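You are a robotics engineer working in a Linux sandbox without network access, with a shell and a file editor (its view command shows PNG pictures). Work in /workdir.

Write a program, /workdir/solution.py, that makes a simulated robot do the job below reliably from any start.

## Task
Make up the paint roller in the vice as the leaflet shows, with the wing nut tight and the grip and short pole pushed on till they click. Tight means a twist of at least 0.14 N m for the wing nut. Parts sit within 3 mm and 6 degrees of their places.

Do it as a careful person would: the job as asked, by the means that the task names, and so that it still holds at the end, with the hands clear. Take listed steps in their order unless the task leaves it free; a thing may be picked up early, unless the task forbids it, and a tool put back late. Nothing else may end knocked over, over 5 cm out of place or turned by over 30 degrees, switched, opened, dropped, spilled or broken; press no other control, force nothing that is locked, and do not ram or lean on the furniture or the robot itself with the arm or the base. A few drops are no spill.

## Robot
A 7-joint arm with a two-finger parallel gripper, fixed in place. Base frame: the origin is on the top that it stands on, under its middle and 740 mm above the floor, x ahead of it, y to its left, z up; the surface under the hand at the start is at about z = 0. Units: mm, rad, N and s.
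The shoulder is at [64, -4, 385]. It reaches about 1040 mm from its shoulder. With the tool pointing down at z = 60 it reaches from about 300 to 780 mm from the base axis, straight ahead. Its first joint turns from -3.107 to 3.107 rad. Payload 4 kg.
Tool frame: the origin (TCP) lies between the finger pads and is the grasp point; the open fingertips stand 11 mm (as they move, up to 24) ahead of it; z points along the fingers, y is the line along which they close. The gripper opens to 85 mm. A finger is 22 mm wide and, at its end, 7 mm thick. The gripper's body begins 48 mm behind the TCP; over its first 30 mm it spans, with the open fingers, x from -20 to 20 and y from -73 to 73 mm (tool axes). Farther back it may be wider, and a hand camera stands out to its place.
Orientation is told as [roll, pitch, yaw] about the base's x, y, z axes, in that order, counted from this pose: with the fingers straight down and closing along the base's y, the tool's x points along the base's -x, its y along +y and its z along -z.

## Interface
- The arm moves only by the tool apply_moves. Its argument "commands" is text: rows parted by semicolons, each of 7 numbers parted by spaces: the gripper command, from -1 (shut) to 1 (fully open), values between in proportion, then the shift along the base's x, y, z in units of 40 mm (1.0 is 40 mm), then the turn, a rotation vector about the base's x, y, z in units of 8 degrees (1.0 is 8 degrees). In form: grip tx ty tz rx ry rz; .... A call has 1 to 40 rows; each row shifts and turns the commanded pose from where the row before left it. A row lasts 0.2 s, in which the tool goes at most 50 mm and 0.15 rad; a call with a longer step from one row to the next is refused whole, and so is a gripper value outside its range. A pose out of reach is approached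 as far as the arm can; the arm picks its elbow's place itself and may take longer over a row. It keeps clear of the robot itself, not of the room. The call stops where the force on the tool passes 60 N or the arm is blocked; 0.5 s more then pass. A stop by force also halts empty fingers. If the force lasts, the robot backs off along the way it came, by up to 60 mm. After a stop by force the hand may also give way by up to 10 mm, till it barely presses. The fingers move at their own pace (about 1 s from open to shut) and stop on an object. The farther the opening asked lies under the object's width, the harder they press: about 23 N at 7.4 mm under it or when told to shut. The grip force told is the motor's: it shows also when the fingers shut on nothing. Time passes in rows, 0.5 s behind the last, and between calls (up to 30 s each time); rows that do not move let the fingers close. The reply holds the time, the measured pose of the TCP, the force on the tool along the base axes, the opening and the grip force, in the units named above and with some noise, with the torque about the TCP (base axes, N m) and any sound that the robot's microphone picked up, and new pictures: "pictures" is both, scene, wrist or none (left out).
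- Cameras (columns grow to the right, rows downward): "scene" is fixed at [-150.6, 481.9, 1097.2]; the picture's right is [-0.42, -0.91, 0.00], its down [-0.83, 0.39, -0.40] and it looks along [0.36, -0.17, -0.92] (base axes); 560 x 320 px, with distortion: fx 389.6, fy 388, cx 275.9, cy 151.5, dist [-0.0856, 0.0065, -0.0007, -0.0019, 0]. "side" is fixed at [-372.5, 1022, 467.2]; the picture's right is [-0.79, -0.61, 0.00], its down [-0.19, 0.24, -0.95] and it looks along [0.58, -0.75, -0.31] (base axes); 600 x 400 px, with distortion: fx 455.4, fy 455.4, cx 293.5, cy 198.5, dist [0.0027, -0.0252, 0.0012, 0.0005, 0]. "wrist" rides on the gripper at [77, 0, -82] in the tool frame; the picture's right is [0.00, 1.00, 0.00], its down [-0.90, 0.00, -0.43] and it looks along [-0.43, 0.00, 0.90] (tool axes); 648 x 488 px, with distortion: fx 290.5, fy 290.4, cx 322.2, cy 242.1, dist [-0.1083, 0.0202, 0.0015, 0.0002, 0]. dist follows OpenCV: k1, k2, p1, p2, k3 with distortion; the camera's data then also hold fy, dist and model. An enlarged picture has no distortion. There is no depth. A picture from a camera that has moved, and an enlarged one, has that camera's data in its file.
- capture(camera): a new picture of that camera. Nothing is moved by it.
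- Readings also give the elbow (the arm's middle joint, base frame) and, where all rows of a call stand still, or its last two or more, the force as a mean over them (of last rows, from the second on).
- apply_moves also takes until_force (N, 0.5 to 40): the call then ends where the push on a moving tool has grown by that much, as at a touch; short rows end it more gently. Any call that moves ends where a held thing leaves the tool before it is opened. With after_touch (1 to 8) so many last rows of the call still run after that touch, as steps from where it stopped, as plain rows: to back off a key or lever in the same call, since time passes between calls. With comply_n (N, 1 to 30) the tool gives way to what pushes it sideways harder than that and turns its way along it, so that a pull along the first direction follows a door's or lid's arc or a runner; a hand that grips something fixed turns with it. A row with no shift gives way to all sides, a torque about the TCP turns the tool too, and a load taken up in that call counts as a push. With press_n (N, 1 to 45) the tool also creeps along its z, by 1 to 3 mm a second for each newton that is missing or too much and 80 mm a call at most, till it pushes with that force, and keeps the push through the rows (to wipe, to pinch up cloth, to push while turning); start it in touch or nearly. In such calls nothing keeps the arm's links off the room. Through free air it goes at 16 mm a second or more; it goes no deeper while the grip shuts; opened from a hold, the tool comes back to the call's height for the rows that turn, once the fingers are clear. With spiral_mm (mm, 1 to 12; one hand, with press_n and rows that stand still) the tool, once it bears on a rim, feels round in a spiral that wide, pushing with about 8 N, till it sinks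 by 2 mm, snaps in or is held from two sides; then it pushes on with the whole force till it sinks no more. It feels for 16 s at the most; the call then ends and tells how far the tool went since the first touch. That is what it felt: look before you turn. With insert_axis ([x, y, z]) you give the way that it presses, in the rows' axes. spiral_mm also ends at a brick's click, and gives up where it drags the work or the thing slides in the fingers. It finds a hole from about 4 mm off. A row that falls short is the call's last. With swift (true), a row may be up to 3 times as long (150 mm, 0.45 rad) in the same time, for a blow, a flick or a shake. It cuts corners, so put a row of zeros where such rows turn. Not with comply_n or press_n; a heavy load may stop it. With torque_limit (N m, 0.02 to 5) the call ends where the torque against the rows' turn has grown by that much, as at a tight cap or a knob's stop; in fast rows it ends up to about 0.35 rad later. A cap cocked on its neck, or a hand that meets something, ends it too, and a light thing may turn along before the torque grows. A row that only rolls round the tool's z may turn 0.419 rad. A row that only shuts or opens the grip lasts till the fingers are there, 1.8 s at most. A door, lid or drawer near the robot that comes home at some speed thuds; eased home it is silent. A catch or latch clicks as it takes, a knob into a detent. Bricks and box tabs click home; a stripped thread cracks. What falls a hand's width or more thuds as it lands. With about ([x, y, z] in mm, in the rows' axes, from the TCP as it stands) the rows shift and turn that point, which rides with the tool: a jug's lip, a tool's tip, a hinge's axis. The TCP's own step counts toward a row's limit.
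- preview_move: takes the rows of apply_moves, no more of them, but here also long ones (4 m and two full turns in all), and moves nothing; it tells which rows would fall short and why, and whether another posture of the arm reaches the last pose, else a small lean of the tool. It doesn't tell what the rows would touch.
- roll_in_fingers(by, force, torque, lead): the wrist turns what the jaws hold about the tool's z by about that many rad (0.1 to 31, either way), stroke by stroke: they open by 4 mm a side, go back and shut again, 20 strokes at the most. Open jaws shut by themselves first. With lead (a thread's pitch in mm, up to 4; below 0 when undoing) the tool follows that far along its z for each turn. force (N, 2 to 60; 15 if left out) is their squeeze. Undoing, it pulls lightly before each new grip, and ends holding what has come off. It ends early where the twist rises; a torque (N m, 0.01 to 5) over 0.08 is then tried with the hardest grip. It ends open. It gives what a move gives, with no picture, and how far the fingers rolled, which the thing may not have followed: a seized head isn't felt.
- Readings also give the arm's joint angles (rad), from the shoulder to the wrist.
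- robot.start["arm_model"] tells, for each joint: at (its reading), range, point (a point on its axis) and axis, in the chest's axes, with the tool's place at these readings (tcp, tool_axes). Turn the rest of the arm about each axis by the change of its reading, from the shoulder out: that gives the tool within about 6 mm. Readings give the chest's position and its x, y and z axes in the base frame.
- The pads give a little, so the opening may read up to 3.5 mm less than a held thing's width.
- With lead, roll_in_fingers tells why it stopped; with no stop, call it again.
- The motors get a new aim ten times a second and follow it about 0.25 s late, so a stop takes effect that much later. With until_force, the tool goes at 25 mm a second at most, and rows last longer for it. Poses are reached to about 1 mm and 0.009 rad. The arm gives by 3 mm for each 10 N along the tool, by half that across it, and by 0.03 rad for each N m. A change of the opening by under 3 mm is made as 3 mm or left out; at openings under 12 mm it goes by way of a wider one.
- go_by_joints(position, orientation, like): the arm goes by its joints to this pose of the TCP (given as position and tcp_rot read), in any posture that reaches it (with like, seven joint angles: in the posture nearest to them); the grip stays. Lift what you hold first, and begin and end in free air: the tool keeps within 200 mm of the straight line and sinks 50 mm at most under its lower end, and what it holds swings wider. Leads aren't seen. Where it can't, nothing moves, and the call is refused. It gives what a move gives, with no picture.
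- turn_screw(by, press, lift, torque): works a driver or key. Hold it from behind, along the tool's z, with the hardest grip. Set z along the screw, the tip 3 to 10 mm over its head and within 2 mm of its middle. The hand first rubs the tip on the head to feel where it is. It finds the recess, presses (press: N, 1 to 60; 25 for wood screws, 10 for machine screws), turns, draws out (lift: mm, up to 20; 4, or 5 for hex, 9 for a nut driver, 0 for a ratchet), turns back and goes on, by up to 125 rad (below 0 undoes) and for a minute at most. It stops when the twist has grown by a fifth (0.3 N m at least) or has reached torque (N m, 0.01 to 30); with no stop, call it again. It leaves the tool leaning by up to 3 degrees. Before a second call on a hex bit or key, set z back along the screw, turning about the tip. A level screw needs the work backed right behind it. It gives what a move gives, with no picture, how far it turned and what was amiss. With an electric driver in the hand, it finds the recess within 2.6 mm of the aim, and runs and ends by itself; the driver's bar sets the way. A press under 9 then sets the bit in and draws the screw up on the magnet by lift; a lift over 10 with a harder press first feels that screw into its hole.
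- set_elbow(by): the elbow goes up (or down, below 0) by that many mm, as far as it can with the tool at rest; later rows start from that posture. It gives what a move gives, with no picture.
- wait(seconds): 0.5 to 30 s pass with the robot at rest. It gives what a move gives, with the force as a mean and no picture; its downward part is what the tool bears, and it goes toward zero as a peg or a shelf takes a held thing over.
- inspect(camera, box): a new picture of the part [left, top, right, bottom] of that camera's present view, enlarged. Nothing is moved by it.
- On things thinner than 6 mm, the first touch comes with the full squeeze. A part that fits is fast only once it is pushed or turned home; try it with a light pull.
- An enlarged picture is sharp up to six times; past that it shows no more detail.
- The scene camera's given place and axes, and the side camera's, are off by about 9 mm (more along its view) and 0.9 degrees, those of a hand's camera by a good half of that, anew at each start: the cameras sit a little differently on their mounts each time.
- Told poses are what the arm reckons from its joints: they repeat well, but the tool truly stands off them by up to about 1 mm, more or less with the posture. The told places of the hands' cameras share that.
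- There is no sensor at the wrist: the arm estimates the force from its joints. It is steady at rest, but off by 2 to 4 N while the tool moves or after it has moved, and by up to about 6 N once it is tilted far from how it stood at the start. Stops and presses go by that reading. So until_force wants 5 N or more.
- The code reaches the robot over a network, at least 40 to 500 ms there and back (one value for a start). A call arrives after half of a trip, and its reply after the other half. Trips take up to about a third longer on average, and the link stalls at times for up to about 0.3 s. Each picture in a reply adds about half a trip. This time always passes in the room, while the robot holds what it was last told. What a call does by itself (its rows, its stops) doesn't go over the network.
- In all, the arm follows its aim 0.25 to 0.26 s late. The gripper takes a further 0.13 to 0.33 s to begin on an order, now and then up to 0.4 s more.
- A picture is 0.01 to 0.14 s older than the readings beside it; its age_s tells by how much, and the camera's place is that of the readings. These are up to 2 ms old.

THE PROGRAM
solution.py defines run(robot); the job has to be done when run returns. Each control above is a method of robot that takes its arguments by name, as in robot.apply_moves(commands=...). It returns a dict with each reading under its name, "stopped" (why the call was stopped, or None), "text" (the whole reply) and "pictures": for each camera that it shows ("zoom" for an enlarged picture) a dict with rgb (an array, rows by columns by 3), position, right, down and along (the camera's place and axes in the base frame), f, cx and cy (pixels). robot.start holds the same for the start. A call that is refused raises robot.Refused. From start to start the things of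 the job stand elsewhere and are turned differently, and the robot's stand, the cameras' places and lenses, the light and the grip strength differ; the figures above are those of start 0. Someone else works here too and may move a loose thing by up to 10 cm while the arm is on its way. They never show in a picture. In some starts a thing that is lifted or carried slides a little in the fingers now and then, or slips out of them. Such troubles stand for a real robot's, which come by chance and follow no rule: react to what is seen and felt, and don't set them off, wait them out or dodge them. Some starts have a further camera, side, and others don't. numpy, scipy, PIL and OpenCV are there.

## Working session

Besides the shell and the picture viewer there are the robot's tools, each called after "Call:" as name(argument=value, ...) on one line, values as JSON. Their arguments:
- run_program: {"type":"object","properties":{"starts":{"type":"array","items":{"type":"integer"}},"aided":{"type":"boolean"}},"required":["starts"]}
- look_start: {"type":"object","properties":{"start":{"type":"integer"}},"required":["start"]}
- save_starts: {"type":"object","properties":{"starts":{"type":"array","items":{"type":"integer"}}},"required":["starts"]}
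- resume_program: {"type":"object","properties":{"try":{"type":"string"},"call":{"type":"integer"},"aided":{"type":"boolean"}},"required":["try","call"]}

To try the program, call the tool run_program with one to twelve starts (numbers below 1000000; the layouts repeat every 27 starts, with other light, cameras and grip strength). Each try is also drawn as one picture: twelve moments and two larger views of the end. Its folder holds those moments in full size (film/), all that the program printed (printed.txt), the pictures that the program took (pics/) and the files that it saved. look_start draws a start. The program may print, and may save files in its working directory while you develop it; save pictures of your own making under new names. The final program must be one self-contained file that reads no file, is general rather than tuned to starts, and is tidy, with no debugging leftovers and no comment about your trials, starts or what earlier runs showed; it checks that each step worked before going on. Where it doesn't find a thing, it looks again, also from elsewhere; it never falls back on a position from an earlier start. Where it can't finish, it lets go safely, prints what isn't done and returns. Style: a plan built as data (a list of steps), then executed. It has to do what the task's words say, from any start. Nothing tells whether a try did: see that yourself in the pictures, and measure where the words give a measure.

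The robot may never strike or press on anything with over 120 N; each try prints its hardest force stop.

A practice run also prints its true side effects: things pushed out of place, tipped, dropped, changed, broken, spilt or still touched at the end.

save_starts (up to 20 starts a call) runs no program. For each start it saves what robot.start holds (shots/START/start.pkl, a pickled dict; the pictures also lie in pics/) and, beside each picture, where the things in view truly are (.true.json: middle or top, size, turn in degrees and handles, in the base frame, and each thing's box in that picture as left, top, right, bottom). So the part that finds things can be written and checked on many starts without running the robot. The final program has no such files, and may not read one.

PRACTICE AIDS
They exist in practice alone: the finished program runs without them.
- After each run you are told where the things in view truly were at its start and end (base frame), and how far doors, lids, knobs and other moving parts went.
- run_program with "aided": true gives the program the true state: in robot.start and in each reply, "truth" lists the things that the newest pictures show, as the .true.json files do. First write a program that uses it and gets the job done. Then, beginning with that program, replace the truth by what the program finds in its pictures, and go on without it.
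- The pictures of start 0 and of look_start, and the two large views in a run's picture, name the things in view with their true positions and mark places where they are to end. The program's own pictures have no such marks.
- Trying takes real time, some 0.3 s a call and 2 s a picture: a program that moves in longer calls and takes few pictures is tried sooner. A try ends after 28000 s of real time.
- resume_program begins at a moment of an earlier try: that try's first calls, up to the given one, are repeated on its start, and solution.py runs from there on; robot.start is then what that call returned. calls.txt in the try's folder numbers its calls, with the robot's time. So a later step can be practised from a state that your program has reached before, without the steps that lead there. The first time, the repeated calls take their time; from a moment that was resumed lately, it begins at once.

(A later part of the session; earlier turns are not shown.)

```bash
cd /workdir && cat src/g_top* src/h_eyes*
```

```text
# ---------------------------------------------------------------- the bench top, as several pictures show it

class Plan:
    """A square grid on a level above the top."""

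    def __init__(self, middle, half, cell, height):
        self.cell, self.corner = cell, vec(middle[0] - half, middle[1] - half, height)
        cells = np.arange(int(2 * half / cell))
        self.points = self.place(np.stack(np.meshgrid(cells, cells), -1))

    def place(self, cells):
        return self.corner + np.insert(np.asarray(cells, float), 2, 0, -1) * self.cell

    def lay(self, view, image, bodies):
        """An image of the view laid on the grid, and the cells that it shows from above, with no body near behind."""
        coarse = self.points[2::5, 2::5]
        coarse = coarse + (coarse - view.eye) * min(self.corner[2], 60) / (view.eye[2] - self.corner[2])
        shown = view.shows(coarse.reshape(-1, 3), bodies, 0.12).reshape(coarse.shape[:2])
        shown &= unit(view.eye - coarse)[..., 2] > 0.6
        shown = cv2.resize(shown.astype(np.float32), self.points.shape[:2]) > 0.99
        return view.sample(image, view.project(self.points)), shown


def off_wood(tones, shown):
    """How far the colour of each cell is from that of most cells."""
    return length(tones[..., 1:] - np.median(tones[shown][:, 1:], 0))


def grain_matches(views, middle, bodies, reach):
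    """Marks in the top that two views show: the views' numbers and the rays, in the cameras' axes."""
    plan, half, layers, matches = Plan(middle, 400, 1.25, 0), 8, [], []
    for view in views:
        tones, shown = plan.lay(view, view.tones, bodies)
        wood = shown & (off_wood(cv2.blur(tones, (9, 9)), shown) < 0.12)
        grain = cv2.GaussianBlur(tones[..., 0], (0, 0), 0.8) - cv2.GaussianBlur(tones[..., 0], (0, 0), 3)
        inner = np.pad(cv2.erode(wood.astype(np.uint8), np.ones((19, 19)))[40:-40, 40:-40], 40)
        layers.append((grain, inner))
    for first, (grain, inner) in enumerate(layers):
        marks = cv2.goodFeaturesToTrack(grain, 70, 0.01, 12, mask=inner, blockSize=7)
        for (x, y), second in itertools.product([] if marks is None else marks[:, 0].astype(int), range(len(views))):
            if second == first or not layers[second][1][y, x]:
                continue
            wide = half + reach
            likeness = cv2.matchTemplate(layers[second][0][y - wide:y + wide + 1, x - wide:x + wide + 1],
                                         grain[y - half:y + half + 1, x - half:x + half + 1], cv2.TM_CCOEFF_NORMED)
            _, best, _, (column, row) = cv2.minMaxLoc(likeness)
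            if best < 0.7 or min(column, row) == 0 or max(column, row) == 2 * reach:
                continue
            peak = likeness[row - 1:row + 2, column - 1:column + 2].astype(float)
            mixed = (peak[0, 0] + peak[2, 2] - peak[0, 2] - peak[2, 0]) / 4
            curve = [[np.diff(peak[1], 2)[0], mixed], [mixed, np.diff(peak[:, 1], 2)[0]]]
            if np.linalg.eigvalsh(curve)[1] < -0.03:
                fine = np.linalg.solve(curve, [peak[1, 0] - peak[1, 2], peak[0, 1] - peak[2, 1]]) / 2
                there = plan.place(vec(x + column, y + row) - reach + fine)
                matches.append((first, second, unit(into(views[first].frame, plan.place((x, y)))),
                                unit(into(views[second].frame, there))))
    if len(matches) < 40:
        raise Failed("the pictures of the top have too little in common")
    return map(np.array, zip(*matches))


def calibrate(views, middle, bodies):
    """How the hand's camera sits on its mount: so that all views agree on the marks in the top."""
    told, scale, values = np.array([view.told for view in views]), vec(1, 1, 1, 2e-3, 2e-3, 2e-3), np.zeros(6)

    def misses(values):
        mount, slack = values[:6] * scale, values[6:].reshape(-1, 6) * scale * 0.3
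        frames = told @ frame_at(mount[:3], turn(mount[3:]))
        frames = frames @ frame_at(slack[:, :3], turn(slack[:, 3:])) if len(slack) else frames
        rays = (frames[first, :3, :3] @ first_rays[..., None])[..., 0]
        marks = frames[first, :3, 3] - rays * frames[first, 2:3, 3] / rays[:, 2:]
        seen = (unit(marks - frames[second, :3, 3])[:, None] @ frames[second, :3, :3])[:, 0]
        return np.r_[500 * (seen - second_rays).ravel(), 0.03 * values[:6], 0.7 * values[6:]]

    for reach, tolerances in ((18, (4.0, 1.0)), (3, (0.4,))):
        first, second, first_rays, second_rays = grain_matches(views, middle, bodies, reach)
        for tolerance in tolerances:
            guess = np.r_[values[:6], np.zeros(6 * len(views) * (tolerance < 1))]
            values = least_squares(misses, guess, loss="cauchy", f_scale=tolerance).x
        for view in views:
            view.remount(values[:6] * scale)
    return values[:6] * scale


def likeness(tones, part):
    return np.max([colour(tones) for colour in part.colours], 0).astype(np.float32)


class Map:
    """The tones of what lies on the top, relative to its wood, level by level, as most of the views show them."""

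    def __init__(self, views, bench, fixtures):
        self.views, self.fixtures, self.middle, self.levels = views, fixtures, out_of(bench, (0, -60, 0)), {}
        self.plan = self.plan_at(0)
        cells = self.plan.points
        self.on_top = TOP.at(bench).distance(cells.reshape(-1, 3), 5).reshape(cells.shape[:2]) < 5
        laid = [self.plan.lay(view, view.tones, fixtures) for view in views]
        self.woods = [np.median(tones[shown & self.on_top], 0) for tones, shown in laid]
        tones, seen = self.merge(0)
        wood = (seen & (length(tones[..., 1:]) < 0.13)).astype(np.float32)
        self.drift = cv2.blur(tones * wood[..., None], (45, 45)) / (cv2.blur(wood, (45, 45))[..., None] + 0.02)

    def plan_at(self, height):
        return Plan(self.middle, 600, 2.0, height)

    def merge(self, height, others=()):
        layers, plan, unseen = [], self.plan_at(height), np.float32(99)
        for view, wood in zip(self.views, self.woods):
            tones, shown = plan.lay(view, view.tones, [*self.fixtures, *others])
            layers.append(np.where((shown & self.on_top)[..., None], tones - wood, unseen))
        layers = np.sort(layers, 0)
        count = (layers < unseen).sum(0, keepdims=True)
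        middle = (np.take_along_axis(layers, (count - 1) // 2, 0) + np.take_along_axis(layers, count // 2, 0))[0] / 2
        return middle * (count[0] > 0), count[0, ..., 0] > 0

    def tones(self, height, known):
        """The tones on about this level, with the known bodies left out."""
        height = 20 * int(height / 20) + 10
        if height not in self.levels:
            tones, seen = self.merge(height)
            self.levels[height] = (tones - self.drift) * seen[..., None]
        return self.levels[height] * self.uncovered(known)[..., None]

    def uncovered(self, known):
        covered = np.zeros(self.on_top.shape, np.uint8)
        for body in known:
            for solid in body.solids:
                cv2.fillConvexPoly(covered, self.shadow(replace(body, solids=(solid,)), self.plan.corner), 1)
        return cv2.dilate(covered, np.ones((5, 5))) == 0

    def shadow(self, body, corner):
        """The cells of the outline of a body, from above."""
        cells = (body.edges(body.frame[:3, 3] + 5000 * UP)[0] - corner)[:, :2] / self.plan.cell
        return cv2.convexHull(cells.round().astype(np.int32))

    def guesses(self, part, known):
        """Where and how a part may lie, best first: (match, body)."""
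        found, mark = [], part.mark or part.body
        for rest in part.rests:
            points = skin(mark.at(rest))[:, :3]
            reach, height = length(points[:, :2]).max(), points[:, 2].max() - 3
            alike = likeness(self.tones(height, known), part)
            taller = likeness(self.tones(height + 40, known), part) * (height < 20)
            half = int(reach / self.plan.cell) + 8
            for frame in part.lies(rest, 2 * max(8, int(reach / 4))):
                inside = np.zeros((2 * half + 1,) * 2, np.float32)
                cv2.fillConvexPoly(inside, self.shadow(mark.at(frame), vec(-1, -1, 0) * half * self.plan.cell), 1)
                border = cv2.dilate(inside, np.ones((13, 13))) - cv2.dilate(inside, np.ones((3, 3)))
                match = (cv2.filter2D(alike - 0.4 * taller, -1, inside / inside.sum())
                         - cv2.filter2D(alike, -1, border / border.sum()))
                for _ in range(8):
                    _, best, _, cell = cv2.minMaxLoc(match)
                    found.append((best, part.body.at(shifted(frame, self.plan.place(cell)))))
                    cv2.circle(match, cell, half, 0, -1)
        return sorted(found, key=lambda guess: -guess[0])

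    def clutter(self, known):
        """Whatever else stands on the top, as blocks to keep clear of."""
        tones, seen = self.merge(10, known)
        tints = (tones - self.drift)[..., 1:]
        taken = seen & self.uncovered(known) & ((length(tints) > 0.22) | (tints.sum(-1) < -0.17))
        taken = cv2.morphologyEx(taken.astype(np.uint8), cv2.MORPH_OPEN, np.ones((5, 5)))
        taken = cv2.morphologyEx(cv2.dilate(taken, np.ones((11, 11))), cv2.MORPH_CLOSE, np.ones((15, 15)))
        outlines = cv2.findContours(taken, cv2.RETR_EXTERNAL, cv2.CHAIN_APPROX_SIMPLE)[0]
        corners = [self.plan.place(cv2.approxPolyDP(outline, 1.5, True)[:, 0]) for outline in outlines]
        return Body(tuple(Slab(outline[:, :2], 0, 70) for outline in corners), frame=np.eye(4))


# ---------------------------------------------------------------- looking with the hand's camera

SIGHT = turn(0.14 * Y)
PAD = [(-10.75, -27), (10.75, -27), (10.75, 6.75), (7.5, 10), (-7.5, 10), (-10.75, 6.75)]
OPEN_PADS = Body(tuple(Slab(PAD, *sorted((side * inner, side * outer)), frame_at(axes=LEVEL))
                       for side in (1, -1) for inner, outer in ((42.5, 43.87), (43.87, 49.24))), 1.5)
PADS_SEEM_NEARER = 0.76


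class Eyes:
    """Takes the hand's camera to where it sees a place, and takes pictures."""

    def __init__(self, arm):
        self.arm, self.mount = arm, np.zeros(6)
        self.first = arm.robot.start["pictures"]["wrist"]
        self.places = [inverse(arm.measured) @ View(self.first).told]

    @property
    def camera(self):
        """The camera's told place in the tool's frame."""
        mean = np.mean(self.places, 0)
        return frame_at(mean[:3, 3], Rotation.from_matrix(mean[:3, :3]).as_matrix())

    def tool_at(self, view):
        return view.told @ inverse(self.camera)

    def view(self, picture):
        balls = hand_balls(self.arm.width)
        balls = balls[balls[:, 2] > -80]
        view = View(picture, self.mount, np.c_[out_of(self.arm.measured, balls[:, :3]), balls[:, 3] + 1])
        self.places.append(inverse(self.arm.measured) @ view.told)
        return view

    def picture(self):
        return self.view(self.arm.robot.capture(camera="wrist")["pictures"]["wrist"])

    def pretend(self, rgb):
        """A view of these pixels from where the camera is now."""
        right, down, along, position = (self.arm.measured @ self.camera)[:3].T
        return View(dict(self.first, rgb=rgb, position=position, right=right, down=down, along=along), self.mount)

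    def zoom(self, points, margin=6.0):
        """An enlarged picture of these points and the margin round them."""
        view = self.pretend(self.first["rgb"])
        size = vec(*view.rgb.shape[1::-1])
        pixels = np.clip(view.project(points), 0, size)
        low, high = pixels.min(0), pixels.max(0)
        border = margin * view.lens[0, 0] / length(points - view.eye).min()
        half = size / 2 * np.clip(((high - low + 2 * border) / size).max(), 1 / 6, 1)
        middle = np.clip((low + high) / 2, half, size - half)
        corners = np.r_[middle - half, middle + half].round().astype(int).tolist()
        return self.view(self.arm.robot.inspect(camera="wrist", box=corners)["pictures"]["zoom"])

    def calibrate(self, views, middle):
        """Find how the camera sits: across its sight from the marks in the top, along it from the open pads."""
        self.mount = calibrate(views, middle, [STAND, COLUMN])
        view, tool = self.pretend(np.mean([view.rgb for view in views], 0)), self.arm.measured
        pads, score = fit(OPEN_PADS.at(tool), [view], (3, 3, 3, 0, 0, 0), (4, 2, 1, 0.7))
        if score > 0.5:
            self.mount[2] -= (pads.frame - tool)[:3, 3] @ view.frame[:3, 2] + PADS_SEEM_NEARER
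        for view in views:
            view.remount(self.mount)

    def face(self, target, distance, tilt, side, azimuth=None, wanted=None, skip=()):
        """Look at the target from about this distance, tilt off the vertical and side; azimuth: the tool's own turn.

        wanted: points that no body but those in skip should hide."""
        arm, camera, options = self.arm, self.camera[:3, 3], []
        azimuths = around(8) + side if azimuth is None else azimuth + vec(0, 0.3, -0.3, 0.8, -0.8, np.pi)
        for farther, steeper, aside in itertools.product((0, 60, 140), (0, -0.25, 0.25), around(8)):
            toward = -UP * np.cos(tilt + steeper) - heading(side + aside) * np.sin(tilt + steeper)
            eye = target - toward * (distance + farther)
            cost = farther / 80 + 4 * abs(steeper) + 3 * abs(wrap(aside)) * np.sin(tilt)
            if wanted is not None:
                cost += 10 * hidden(eye, wanted, arm.bodies((*skip, "unknown", "clutter")), 0.13).mean()
            for angle in azimuths:
                axes = axes_from(toward, heading(angle)) @ SIGHT
                turned = 1 + axes[2, 2] if azimuth is None else 2 * abs(wrap(angle - azimuth))
                options.append((cost + turned, [frame_at(eye - axes @ camera, axes)]))
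        options.sort(key=lambda option: option[0])
        for first in range(0, len(options), 48):
            batch = options[first:first + 48]
            room = arm.hand_gap(np.array([way[0] for _, way in batch]), arm.balls())
            found = arm.choose([option for option, gap in zip(batch, room) if gap > 20], 0.6)
            if found:
                arm.travel(found)
                return arm.rows([], 2)
        raise Failed("there is no place to look from")
```

```bash
cd /workdir && cat src/i_scene* src/j_grasp*
```

```text
# ---------------------------------------------------------------- finding things

def unknown(height):
    """What may stand anywhere on the top, as long as it has not been seen."""
    return Body((box((-1500, 1500), (-1500, 1500), (0, height)),), frame=np.eye(4))


def blue_spots(views):
    """Places within reach where the views show the blue of the vice, the bluest first."""
    votes, spots = np.zeros((100, 100), np.float32), []
    for view in views:
        red, green = view.tones[..., 1], view.tones[..., 2]
        pixels = np.argwhere((red < -0.1) & (red < 0.7 * green) & (green < 0))[:, ::-1]
        if len(pixels):
            points = view.on_level(pixels, 15)
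            points = points[(length(points) < 850) & (STAND.distance(points, 60) > 60)]
            areas = (length(points - view.eye) / view.lens[0, 0]) ** 2
            votes += np.histogram2d(*points.T[:2], 100, [(-1000, 1000)] * 2, weights=areas)[0]
    for _ in range(3):
        cell = np.unravel_index(cv2.GaussianBlur(votes, (0, 0), 2).argmax(), votes.shape)
        near = np.argwhere(votes > 0)
        near = near[length(near - cell) < 4.5]
        if votes[tuple(near.T)].sum() > 800:
            spots.append(vec(*(np.average(near, 0, votes[tuple(near.T)]) * 20 - 990), 15))
        votes[tuple(near.T)] = 0
    return spots


def best_of(fits):
    return max(fits, key=lambda fitted: fitted[1])


class Scene:
    """Knows where things are; `things` (name: body) is what the arm keeps clear of."""

    def __init__(self, robot):
        self.things = {"unknown": unknown(270)}
        self.arm = Arm(robot, self.things)
        self.eyes = Eyes(self.arm)
        self.bench, self.mounted = None, []

    def named(self, *names):
        return [self.things[name] for name in names if name in self.things]

    def others(self, *skip):
        """The bodies that may hide something."""
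        return self.arm.bodies((*skip, "unknown", "clutter", "room"))

    def set_bench(self, bench):
        self.bench = bench
        self.things.update(vice=VICE.at(bench), wire=WIRE.at(bench), room=ROOM.at(bench))

    def find_vice(self):
        places = blue_spots([View(picture) for picture in self.arm.robot.start["pictures"].values()])
        places += [450 * heading(bearing(self.arm.measured[:3, 3]) + angle) for angle in (0, 0.6, -0.6)]
        clamped = Body(VICE.solids + WIRE.solids, 6.0)
        for place in places:
            self.eyes.face(place, 450, 0.1, bearing(-place))
            for spot in blue_spots([self.eyes.picture()]):
                view = self.eyes.zoom(spot[None], 170)
                body, score = best_of(fit(clamped.at(frame_at(spot * (1, 1, 0), turn(angle * UP)) @ frame_at((0, 40, 0))),
                                          [view], (15, 15, 8, 0, 0, 0.2), (14, 10, 7, 5, 3, 2, 1.5)) for angle in around(24))
                note("vice", spot, body.frame[:3, 3], score)
                if score > 0.37:
                    return self.set_bench(shifted(body.frame, -body.frame[2, 3] * UP))
        raise Failed("the vice is not to be seen")

    def look_over(self, count, spread=(50, 200), turned=0.0):
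        """Pictures of the whole top from above, from all sides."""
        views, yaw = [], bearing(self.bench[:, 0])
        for number, angle in enumerate(around(count) + turned):
            target = out_of(self.bench, vec(20, 10, 0) + heading(angle) * (*spread, 0))
            self.eyes.face(target, 480 + 50 * (number % 2), 0.25, yaw + 2 * angle, yaw + angle)
            views.append(self.eyes.picture())
        return views

    def survey(self):
        """Learn how the camera sits, and where the vice, the leaflet and the loose parts are."""
        views = self.look_over(10)
        self.eyes.calibrate(views, out_of(self.bench, (0, 50, 0)))
        clamped = Body(VICE.solids + WIRE.solids, 6.0)
        body, score = best_of(fit(clamped.at(self.bench @ frame_at(shift)), views, (10, 10, 2, 0, 0, 0.05), (12, 8, 5, 3, 2, 1))
                              for shift in ring(10, 6))
        note("bench", body.frame[:3, 3], score, self.eyes.mount)
        if score < 0.33:
            raise Failed("the vice does not show where it was seen first")
        self.set_bench(body.frame)
        face, score = best_of(fit(LEAFLET_FACE.at(self.bench @ frame_at((145, along, 0))), views, (15, 15, 0, 0, 0, 0.04),
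                                  (20, 14, 10, 6, 4, 2), tint=(0.2, 1.5, 1.5)) for along in range(-260, -70, 20))
        note("leaflet", into(self.bench, face.frame[:3, 3]), score)
        self.things["leaflet"] = LEAFLET.at(face.frame)
        self.take_stock(views)

    def take_stock(self, views):
        """Find the loose parts, and what else stands about."""
        loose = [part for part in PARTS if part not in self.mounted]
        for part in loose:
            self.things.pop(part.name, None)
        self.things["unknown"] = unknown(160)
        try:
            top = Map(views, self.bench, [STAND, COLUMN, *self.named("vice", "room", "leaflet")])
            for part in loose:
                self.find(part, top)
            self.things["clutter"] = top.clutter(self.known())
        finally:
            del self.things["unknown"]
        names = [hub.name for hub in (LOWER_HUB, UPPER_HUB) if hub in loose]
        hubs = sorted((self.things.pop(name) for name in names if name in self.things), key=lambda hub: -hub.frame[2, 2])
        self.things.update(zip(names[-1:] if hubs and hubs[0].frame[2, 2] < 0 and len(hubs) == 1 else names, hubs))

    def trim_clutter(self):
        """Give up some of the margin that is kept round other things."""
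        for clutter in self.named("clutter"):
            self.things["clutter"] = replace(clutter, trim=min(clutter.trim + 8, 16))

    def known(self):
        return [body for name, body in self.things.items() if name not in ("unknown", "clutter", "room")]

    def find(self, part, top):
        """Look closely at the likeliest places for a part, till one shows it."""
        guesses, places, best = top.guesses(part, self.known()), [], (None, 0.0)
        while guesses and len(places) < 10:
            match, guess = guesses[0]
            near = [length((other.middle - guess.middle)[:2]) < (100 if part.mark else 22) for _, other in guesses]
            rivals = [other for (alike, other), close in zip(guesses, near) if close and alike > 0.6 * match][:32]
            guesses = [other for other, close in zip(guesses, near) if not close]
            if match > 0.25:
                score = best_of(fit(rival, top.views, (5, 5, 0, 0, 0, 0.1), (8, 5, 3), top.fixtures) for rival in rivals[:3])[1]
                places.append((match + score - length(guess.middle - self.bench[:3, 3]) / 2500, rivals))
        for _, rivals in sorted(places, key=lambda place: -place[0])[:6]:
            best = best_of([best, self.examine(part, rivals)])
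            if best[1] > 0.42:
                break
        if best[1] > 0.33:
            self.things[part.name] = best[0]
            if part.cradles and best[0].middle[2] > 24 and abs(best[0].frame[2, 2]) < 0.05:
                self.things.setdefault(part.name + " cradles", cradles_at(part.cradles).at(best[0].frame))

    def examine(self, part, rivals):
        """The rival that fits best in enlarged pictures from two sides, and how well."""
        points, views = np.concatenate([skin(rival)[::4, :3] for rival in rivals[:6]]), []
        middle, axis = points.mean(0), rivals[0].frame[:3, 2]
        side = bearing(np.cross(axis, UP)) if part.cradles else bearing(-middle) + np.pi / 2
        for aside in (0, np.pi):
            try:
                self.eyes.face(middle, 330, 0.3, side + aside, wanted=points[::1 + len(points) // 30])
            except Failed:
                continue
            views.append(self.eyes.zoom(points, 14))
            fits = [fit(rival, views, (6, 6, 0, 0, 0, 0.15), (10, 7, 4, 2.5, 1.5, 1), self.others()) for rival in rivals]
            if best_of(fits)[1] < 0.2:
                break
        if not views:
            return None, 0.0
        body = best_of(fits)[0]
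        slides = (0, -7, 7, -14, 14) if part.cradles else (0,)
        body, score = best_of(fit(body.at(body.frame @ frame_at(slide * UP)), views, (4, 4, 0, 0, 0, 0.1),
                                  (6, 4, 2.5, 1.5, 1), self.others()) for slide in slides)
        if len(views) == 2 and score < 0.5:
            body, score = best_of([(body, score), self.any_lie(part, body, views)])
        note("examine", part.name, body.middle, body.frame[:3, 2], score, sorted(round(f[1], 2) for f in fits)[::-1][:6])
        show(views, body)
        return body, score

    def any_lie(self, part, rough, views):
        """The best fit near a rough one, of a part that may lie any way, also propped up on something."""
        others, fits = self.others(), [(rough, 0.0)]
        for rest in part.rests:
            lies = [part.body.at(frame) for frame in part.lies(rest, 12)]
            for lie, aside in itertools.product(lies, ring(6, 6 * (len(lies) == 1))):
                start = lie.at(shifted(lie.frame, (rough.middle - lie.middle) * (1, 1, 0) + aside))
                fits.append(fit(start, views, (6, 6, 0, 0, 0, 0.15), (8, 5, 3, 2, 1.2), others))
        fits.sort(key=lambda fitted: -fitted[1])
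        if fits[0][1] > 0.5:
            return fits[0]
        size = np.ptp(skin(rough)[:, :2], axis=0).max()
        starts = [rough] + [body for body, _ in fits[:2]]
        starts += [part.body.at(shifted(rest, rough.middle * (1, 1, 0))) for rest in part.rests if abs(rest[2, 2]) > 0.9]
        starts = [body.at(frame_at(body.middle + UP * length(tilt) * size / 2, turn(tilt)) @ shifted(body.frame, -body.middle))
                  for body in starts for tilt in ring(min(0.35, 25 / size), 6)]
        propped = best_of(fit(start, views, (5, 5, 5, 0.2, 0.2, 0.2), (8, 6, 4, 3, 2, 1.2, 1), others) for start in starts)
        return propped if propped[1] > max(0.5, fits[0][1] + 0.1) else fits[0]

    def measure_wire(self):
        """Fix the axle and the shank in close pictures from several sides."""
        views, yaw = [], bearing(self.bench[:, 0])
        tip = out_of(self.bench, [(0, 0, AXLE_TIP - back) for back in (0, 15, 30)])
        shank = out_of(self.bench, [(0, -along, SHANK_HEIGHT) for along in (100, 125, SHANK_TIP)])
        for points, tilt, side in ((tip, 0.7, 1.0), (tip, 0.7, 3.1), (tip, 0.7, 5.2), (shank, 0.6, np.pi), (shank, 0.5, 0)):
            self.eyes.face(points.mean(0), 170, tilt, yaw + side, wanted=points, skip=["wire"])
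            views.append(self.eyes.zoom(points, 10))
        rods, score = fit(Body((AXLE, SHANK), 1.5, self.bench), views, (2, 2, 1.5, 0.002, 0.002, 0.01), (3, 2, 1, 0.7, 0.5),
                          self.others("wire"))
        note("wire", rods.frame[:3, 3], out_of(rods.frame, (0, 0, AXLE_TIP)), out_of(rods.frame, (0, -SHANK_TIP, 148)), score)
        show(views, rods)
        if score < 0.3:
            raise Failed("the roller's wire does not show where it should be")
        self.set_bench(rods.frame)

    def confirm(self, part):
        """Look from where the hand is whether a part still lies where it was seen.

        Gives the move from there to here, and whether the part has rolled onto one of its wings."""
        body = self.things[part.name]
        view = self.eyes.zoom(skin(body)[:, :3], 10)
        rolls = (0, WING_ROLL, -WING_ROLL) if part.winged and abs(body.frame[2, 2]) < 0.5 else (0,)
        found, score, roll = best_of((*fit(body.at(spun(body.frame, roll)), [view], (3, 3, 0.3, 0, 0, 0.05),
                                           (6, 4, 2.5, 1.5, 1), self.others(part.name)), roll) for roll in rolls)
        note("confirm", part.name, found.middle, found.middle - body.middle, roll, score)
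        show([view], found)
        if score < 0.3 or length(found.middle - body.middle) > 5:
            del self.things[part.name]
            raise Failed(f"the {part.name} is no longer where it was seen")
        return spun(found.frame, -roll) @ inverse(body.frame), roll != 0

    def off_seat(self, part, frame):
        """How far a part at this frame is from its seat: along its rod, and aside."""
        offset = into(self.bench, frame[:3, 3]) - part.seat[:3, 3]
        return offset @ part.out, length(np.cross(offset, part.out))

    def way_off_rod(self, part, frame=None):
        """The shift that takes a part off its rod; None if it is not on it."""
        if frame is None and part.name not in self.things:
            return None
        along, aside = self.off_seat(part, self.things[part.name].frame if frame is None else frame)
        if aside > 18 or not -10 < along < part.run:
            return None
        return self.bench[:3, :3] @ part.out * (part.run + 15 - along)

    def look_at_rod(self, part, attempt):
        """Look for a part on its rod, from another side at each attempt; gives how far it is from its seat."""
        seat, out = self.bench @ part.seat, self.bench[:3, :3] @ part.out
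        offs = (-6, 0, 6, 12) if part.winged else np.arange(0, min(part.run, 45) if attempt else 22, 7)
        points, others = skin(part.body.at(seat))[:, :3], self.others(part.name)
        if part.clicks:
            tilt, side = 0.2 + 0.3 * (attempt % 2), bearing(self.bench[:, 0]) + np.pi * (1 + attempt // 2)
        else:
            tilt, side = 0.9, bearing(-seat[:3, 3]) + 1.0 - 2.0 * attempt
        self.things.setdefault(part.name, part.body.at(seat))
        self.eyes.face(points.mean(0), 160 + 0.6 * np.ptp(points, axis=0).max(), tilt, side,
                       wanted=points[::1 + len(points) // 30], skip=[part.name])
        view = self.eyes.zoom(np.r_[points, points + out * offs[-1] * (attempt > 0)], 16)
        about = shifted(seat, part.body.at(seat).middle - seat[:3, 3])
        body, score = best_of(fit(part.body.at(spun(shifted(seat, off * out), angle)), [view], (1, 1, 3, 0.01, 0.01, 0.15),
                                  (5, 3, 2, 1.2, 1), others, about)
                              for off in offs for angle in around(24)[:12 if part.winged else 1])
        note("seat", part.name, into(seat, body.frame[:3, 3]), body.frame[:3, 2], score)
        show([view], body)
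        if score < 0.33:
            del self.things[part.name]
            return np.inf
        self.things[part.name] = body
        return self.off_seat(part, body.frame)[0]


# ---------------------------------------------------------------- planning how to hold and to mount a part

CLEAR = 1.2
WIDER = 12.0
LEAD_IN = 20.0


@dataclass(frozen=True, eq=False)
class Grasp:
    """The tool's frame in the part's frame, and the part's width between the pads."""
    tool: np.ndarray
    width: float
    cost: float


def grasps(hold, axes, bodies):
    """Places for the pads on a hold, with the tool at these axes and clear of the bodies; best first."""
    tip, balls = fingertip(hold.width), hand_balls(hold.width + 3)
    across, depth = np.array(list(itertools.product((0, 2, -2, 4, -4, 6, -6, 8, -8), (2, 3, 4, 5, 6, 8, 10, 13, 16)))).T
    middles = np.stack([across, 0 * depth, tip - depth], 1)
    line = middles[:, None] + np.linspace(-0.5, 0.5, 25)[:, None] * (hold.end - hold.start) * axes[2]
    inside = np.minimum(11 - np.abs(line[..., 0]), 18.5 - np.abs(line[..., 2] - tip + 18.5))
    covered = np.clip(inside / 2.5, 0, 1).mean(1) * (hold.end - hold.start)
    costs = hold.cost + 8 / np.maximum(covered, 0.1) + 0.03 * np.abs(across) + 0.02 * np.abs(depth - 13)
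    tools = frame_at((hold.start + hold.end) / 2 * UP - middles @ axes.T, axes)
    good = (covered > 2.5) & (gaps(out_of(tools, balls[:, :3]), balls[:, 3], bodies) > 0.85)
    return [Grasp(tools[k], hold.width, costs[k]) for k in np.argsort(costs) if good[k]]


def tilt_cost(tools):
    """Tools that point down and close level are liked best."""
    return 2 * (1 + tools[..., 2, 2]) + 4 * tools[..., 2, 1] ** 2


def setting_down(part, grasp):
    """The rests in which a part held so can be put down, the handiest first: (its rank, the tool's frame)."""
    ends = [np.eye(4)] + ([] if part.reverse is None else [part.reverse])
    for rank, rest in enumerate(part.rests[:1] if part.cradles else part.rests):
        tools = np.concatenate([spun(rest @ end, around(2)) @ grasp.tool for end in ends])
        tool = tools[tilt_cost(tools).argmin()]
        if tool[2, 2] < -0.45 and lowest(tool[None], hand_balls(grasp.width))[0] > 0:
            yield rank, tool


def tight_cost(room):
    return 0.08 * np.maximum(5 - room, 0) ** 2


class Planner:
    """Finds routes for the hand."""

    def __init__(self, scene):
        self.scene, self.arm = scene, scene.arm

    def room_along(self, starts, ends, balls, skip=()):
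        """The gaps round balls on the tool, step by step, along straight ways of about one length."""
        count = 2 + int(length(ends[0, :3, 3] - starts[0, :3, 3]) / 8)
        frames = np.linspace(starts, ends, count, axis=1).reshape(-1, 4, 4)
        return self.arm.hand_gap(frames, balls, skip).reshape(-1, count)

    def holdings(self, part):
        """The grasps that the top leaves free: (least cost, grasp, the tool's frames for it)."""
        lying_at, seat = self.scene.things[part.name].frame, inverse(self.scene.bench @ part.seat)
        near = [part.body.at(np.eye(4))] + [body.at(seat @ body.frame)
                                            for body in self.scene.named(*(other.name for other in self.scene.mounted))]
        frames = [lying_at] + ([] if part.reverse is None else [lying_at @ part.reverse])
        frames = np.concatenate([spun(frame, around(2 if part.winged else 36)) for frame in frames])
        for hold, lean in itertools.product(part.holds, around(36)):
            axes, balls = turn(np.pi / 2 * UP) @ turn(lean * Y) @ TOOL_DOWN, hand_balls(hold.width)
            rises = frames[:, 2, :3] @ axes
            left = frames[(rises[:, 2] < -0.45) & (np.abs(rises[:, 1]) < 0.55)]
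            for grasp in grasps(hold, axes, near) if len(left) else []:
                tools = left @ grasp.tool
                free = lowest(tools, balls) > CLEAR
                if free.any():
                    yield grasp.cost + tilt_cost(tools[free]).min(), grasp, tools[free]
                left = left[~free]

    def reaching(self, part, grasp, tools, costs=0.0):
        """The best route to take a part at one of these frames of the tool: above, near, there, raised, away.

        Between above and near it may step aside, round what hangs over the part."""
        hand, load = hand_balls(grasp.width + WIDER), skin(part.body.at(inverse(grasp.tool)))
        rises = (out_of(tools, load[:, :3])[..., 2].max(1) - lowest(tools, hand) + 4)[:, None]
        sides, off_rod = tools[:, :3, 1], self.scene.way_off_rod(part)
        nears, raised = shifted(tools, rises * unit(UP - sides * sides[:, 2:])), shifted(tools, rises * UP)
        room, costs = self.room_along(nears, tools, hand).min(1), costs + grasp.cost + tilt_cost(tools)
        options, left = [], np.flatnonzero(room > 0)
        for aside in ring(30, 8):
            if not len(left):
                break
            aboves = shifted(nears[left], 35 * UP + aside)
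            upper = self.room_along(aboves, nears[left], hand).min(1)
            if aside.any():
                upper = np.minimum(upper, self.room_along(aboves, raised[left], load, [part.name]).min(1) - 2)
            leaving = [raised[left], aboves] if off_rod is None else [shifted(tools[left], off_rod)] * 2
            ways = np.stack([aboves, nears[left], tools[left], *leaving], 1)
            dearer = tight_cost(np.minimum(room[left], upper)) + 0.3 * aside.any()
            options += zip((costs[left] + dearer)[upper > 0], ways[upper > 0])
            left = left[upper < np.minimum(room[left], 4)]
        return self.arm.choose(options)

    def mounting(self, part, grasp):
        """The best route that brings a held part onto its rod: before the rod, home or as near as can be, away."""
        out, lead = self.scene.bench[:3, :3] @ part.out, part.run + LEAD_IN
        homes = spun(self.scene.bench @ part.seat, around(24)) @ grasp.tool
        starts, hand, needed = shifted(homes, lead * out), hand_balls(grasp.width + WIDER), 4.0 if part.slide else 0.0
        room = np.minimum.accumulate(self.room_along(starts, homes, hand), 1)
        reached = (room > needed).sum(1) - 1
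        short = lead * (1 - reached / (room.shape[1] - 1))
        ends = shifted(homes, short[:, None] * out)
        ways = np.stack([starts, ends, shifted(ends, -80 * ends[:, :3, 2])], 1)
        least = np.minimum(room[np.arange(len(room)), reached], self.room_along(ends, ways[:, 2], hand).min(1))
        costs = tilt_cost(homes) + tight_cost(least) + 0.05 * short
        good = (least > needed) & (short <= part.slide)
        return self.arm.choose(zip(costs[good], ways[good]))

    def fetching(self, part, dearest):
        """The best grasp for taking a part and mounting it, and the route to take it by.

        Where mounting costs more than `dearest`, the part is to be put down and taken anew."""
        best, least = None, np.inf
        for floor, grasp, tools in sorted(self.holdings(part), key=lambda holding: holding[0]):
            seated = 0.7 + tilt_cost(spun(self.scene.bench @ part.seat, around(24)) @ grasp.tool).min()
            taking = floor + seated + 0.7 < least and self.reaching(part, grasp, tools)
            if taking and taking.cost + seated < least:
                mounting = self.mounting(part, grasp)
                anew = dearest + 1 + 2 * next(setting_down(part, grasp), (3,))[0]
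                cost = taking.cost + (mounting.cost if mounting and mounting.cost < dearest else anew)
                if cost < least:
                    best, least = (grasp, taking), cost
        if not best:
            self.scene.trim_clutter()
            raise Failed(f"the hand cannot get at the {part.name}")
        return best

    def putting_down(self, part, grasp, was):
        """The best route to put a held part down: back in its cradles, or on a free spot, lying as handily as can be."""
        if part.name + " cradles" in self.scene.things and was[2, 3] > 24 and self.scene.way_off_rod(part, was) is None:
            return self.reaching(part, grasp, was[None] @ grasp.tool)
        spots = out_of(self.scene.bench, [(x, y, 0) for x in range(-260, 120, 30) for y in range(-300, 260, 30)]) * (1, 1, 0)
        room = np.min([body.distance(spots + 12 * UP, 200) for body in self.arm.bodies()] + [np.full(len(spots), 200)], 0)
        costs = np.abs(length(spots) - 520) / 150 - room / 25
        best = np.argsort(costs)[:4]
        places = frame_at(spots[best, None], turn(np.outer(around(12), UP))).reshape(-1, 4, 4)
        for _, tool in setting_down(part, grasp):
            route = self.reaching(part, grasp, places @ tool, np.repeat(costs[best], 12))
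            if route:
                return route
        return self.reaching(part, grasp, was[None] @ grasp.tool)
```

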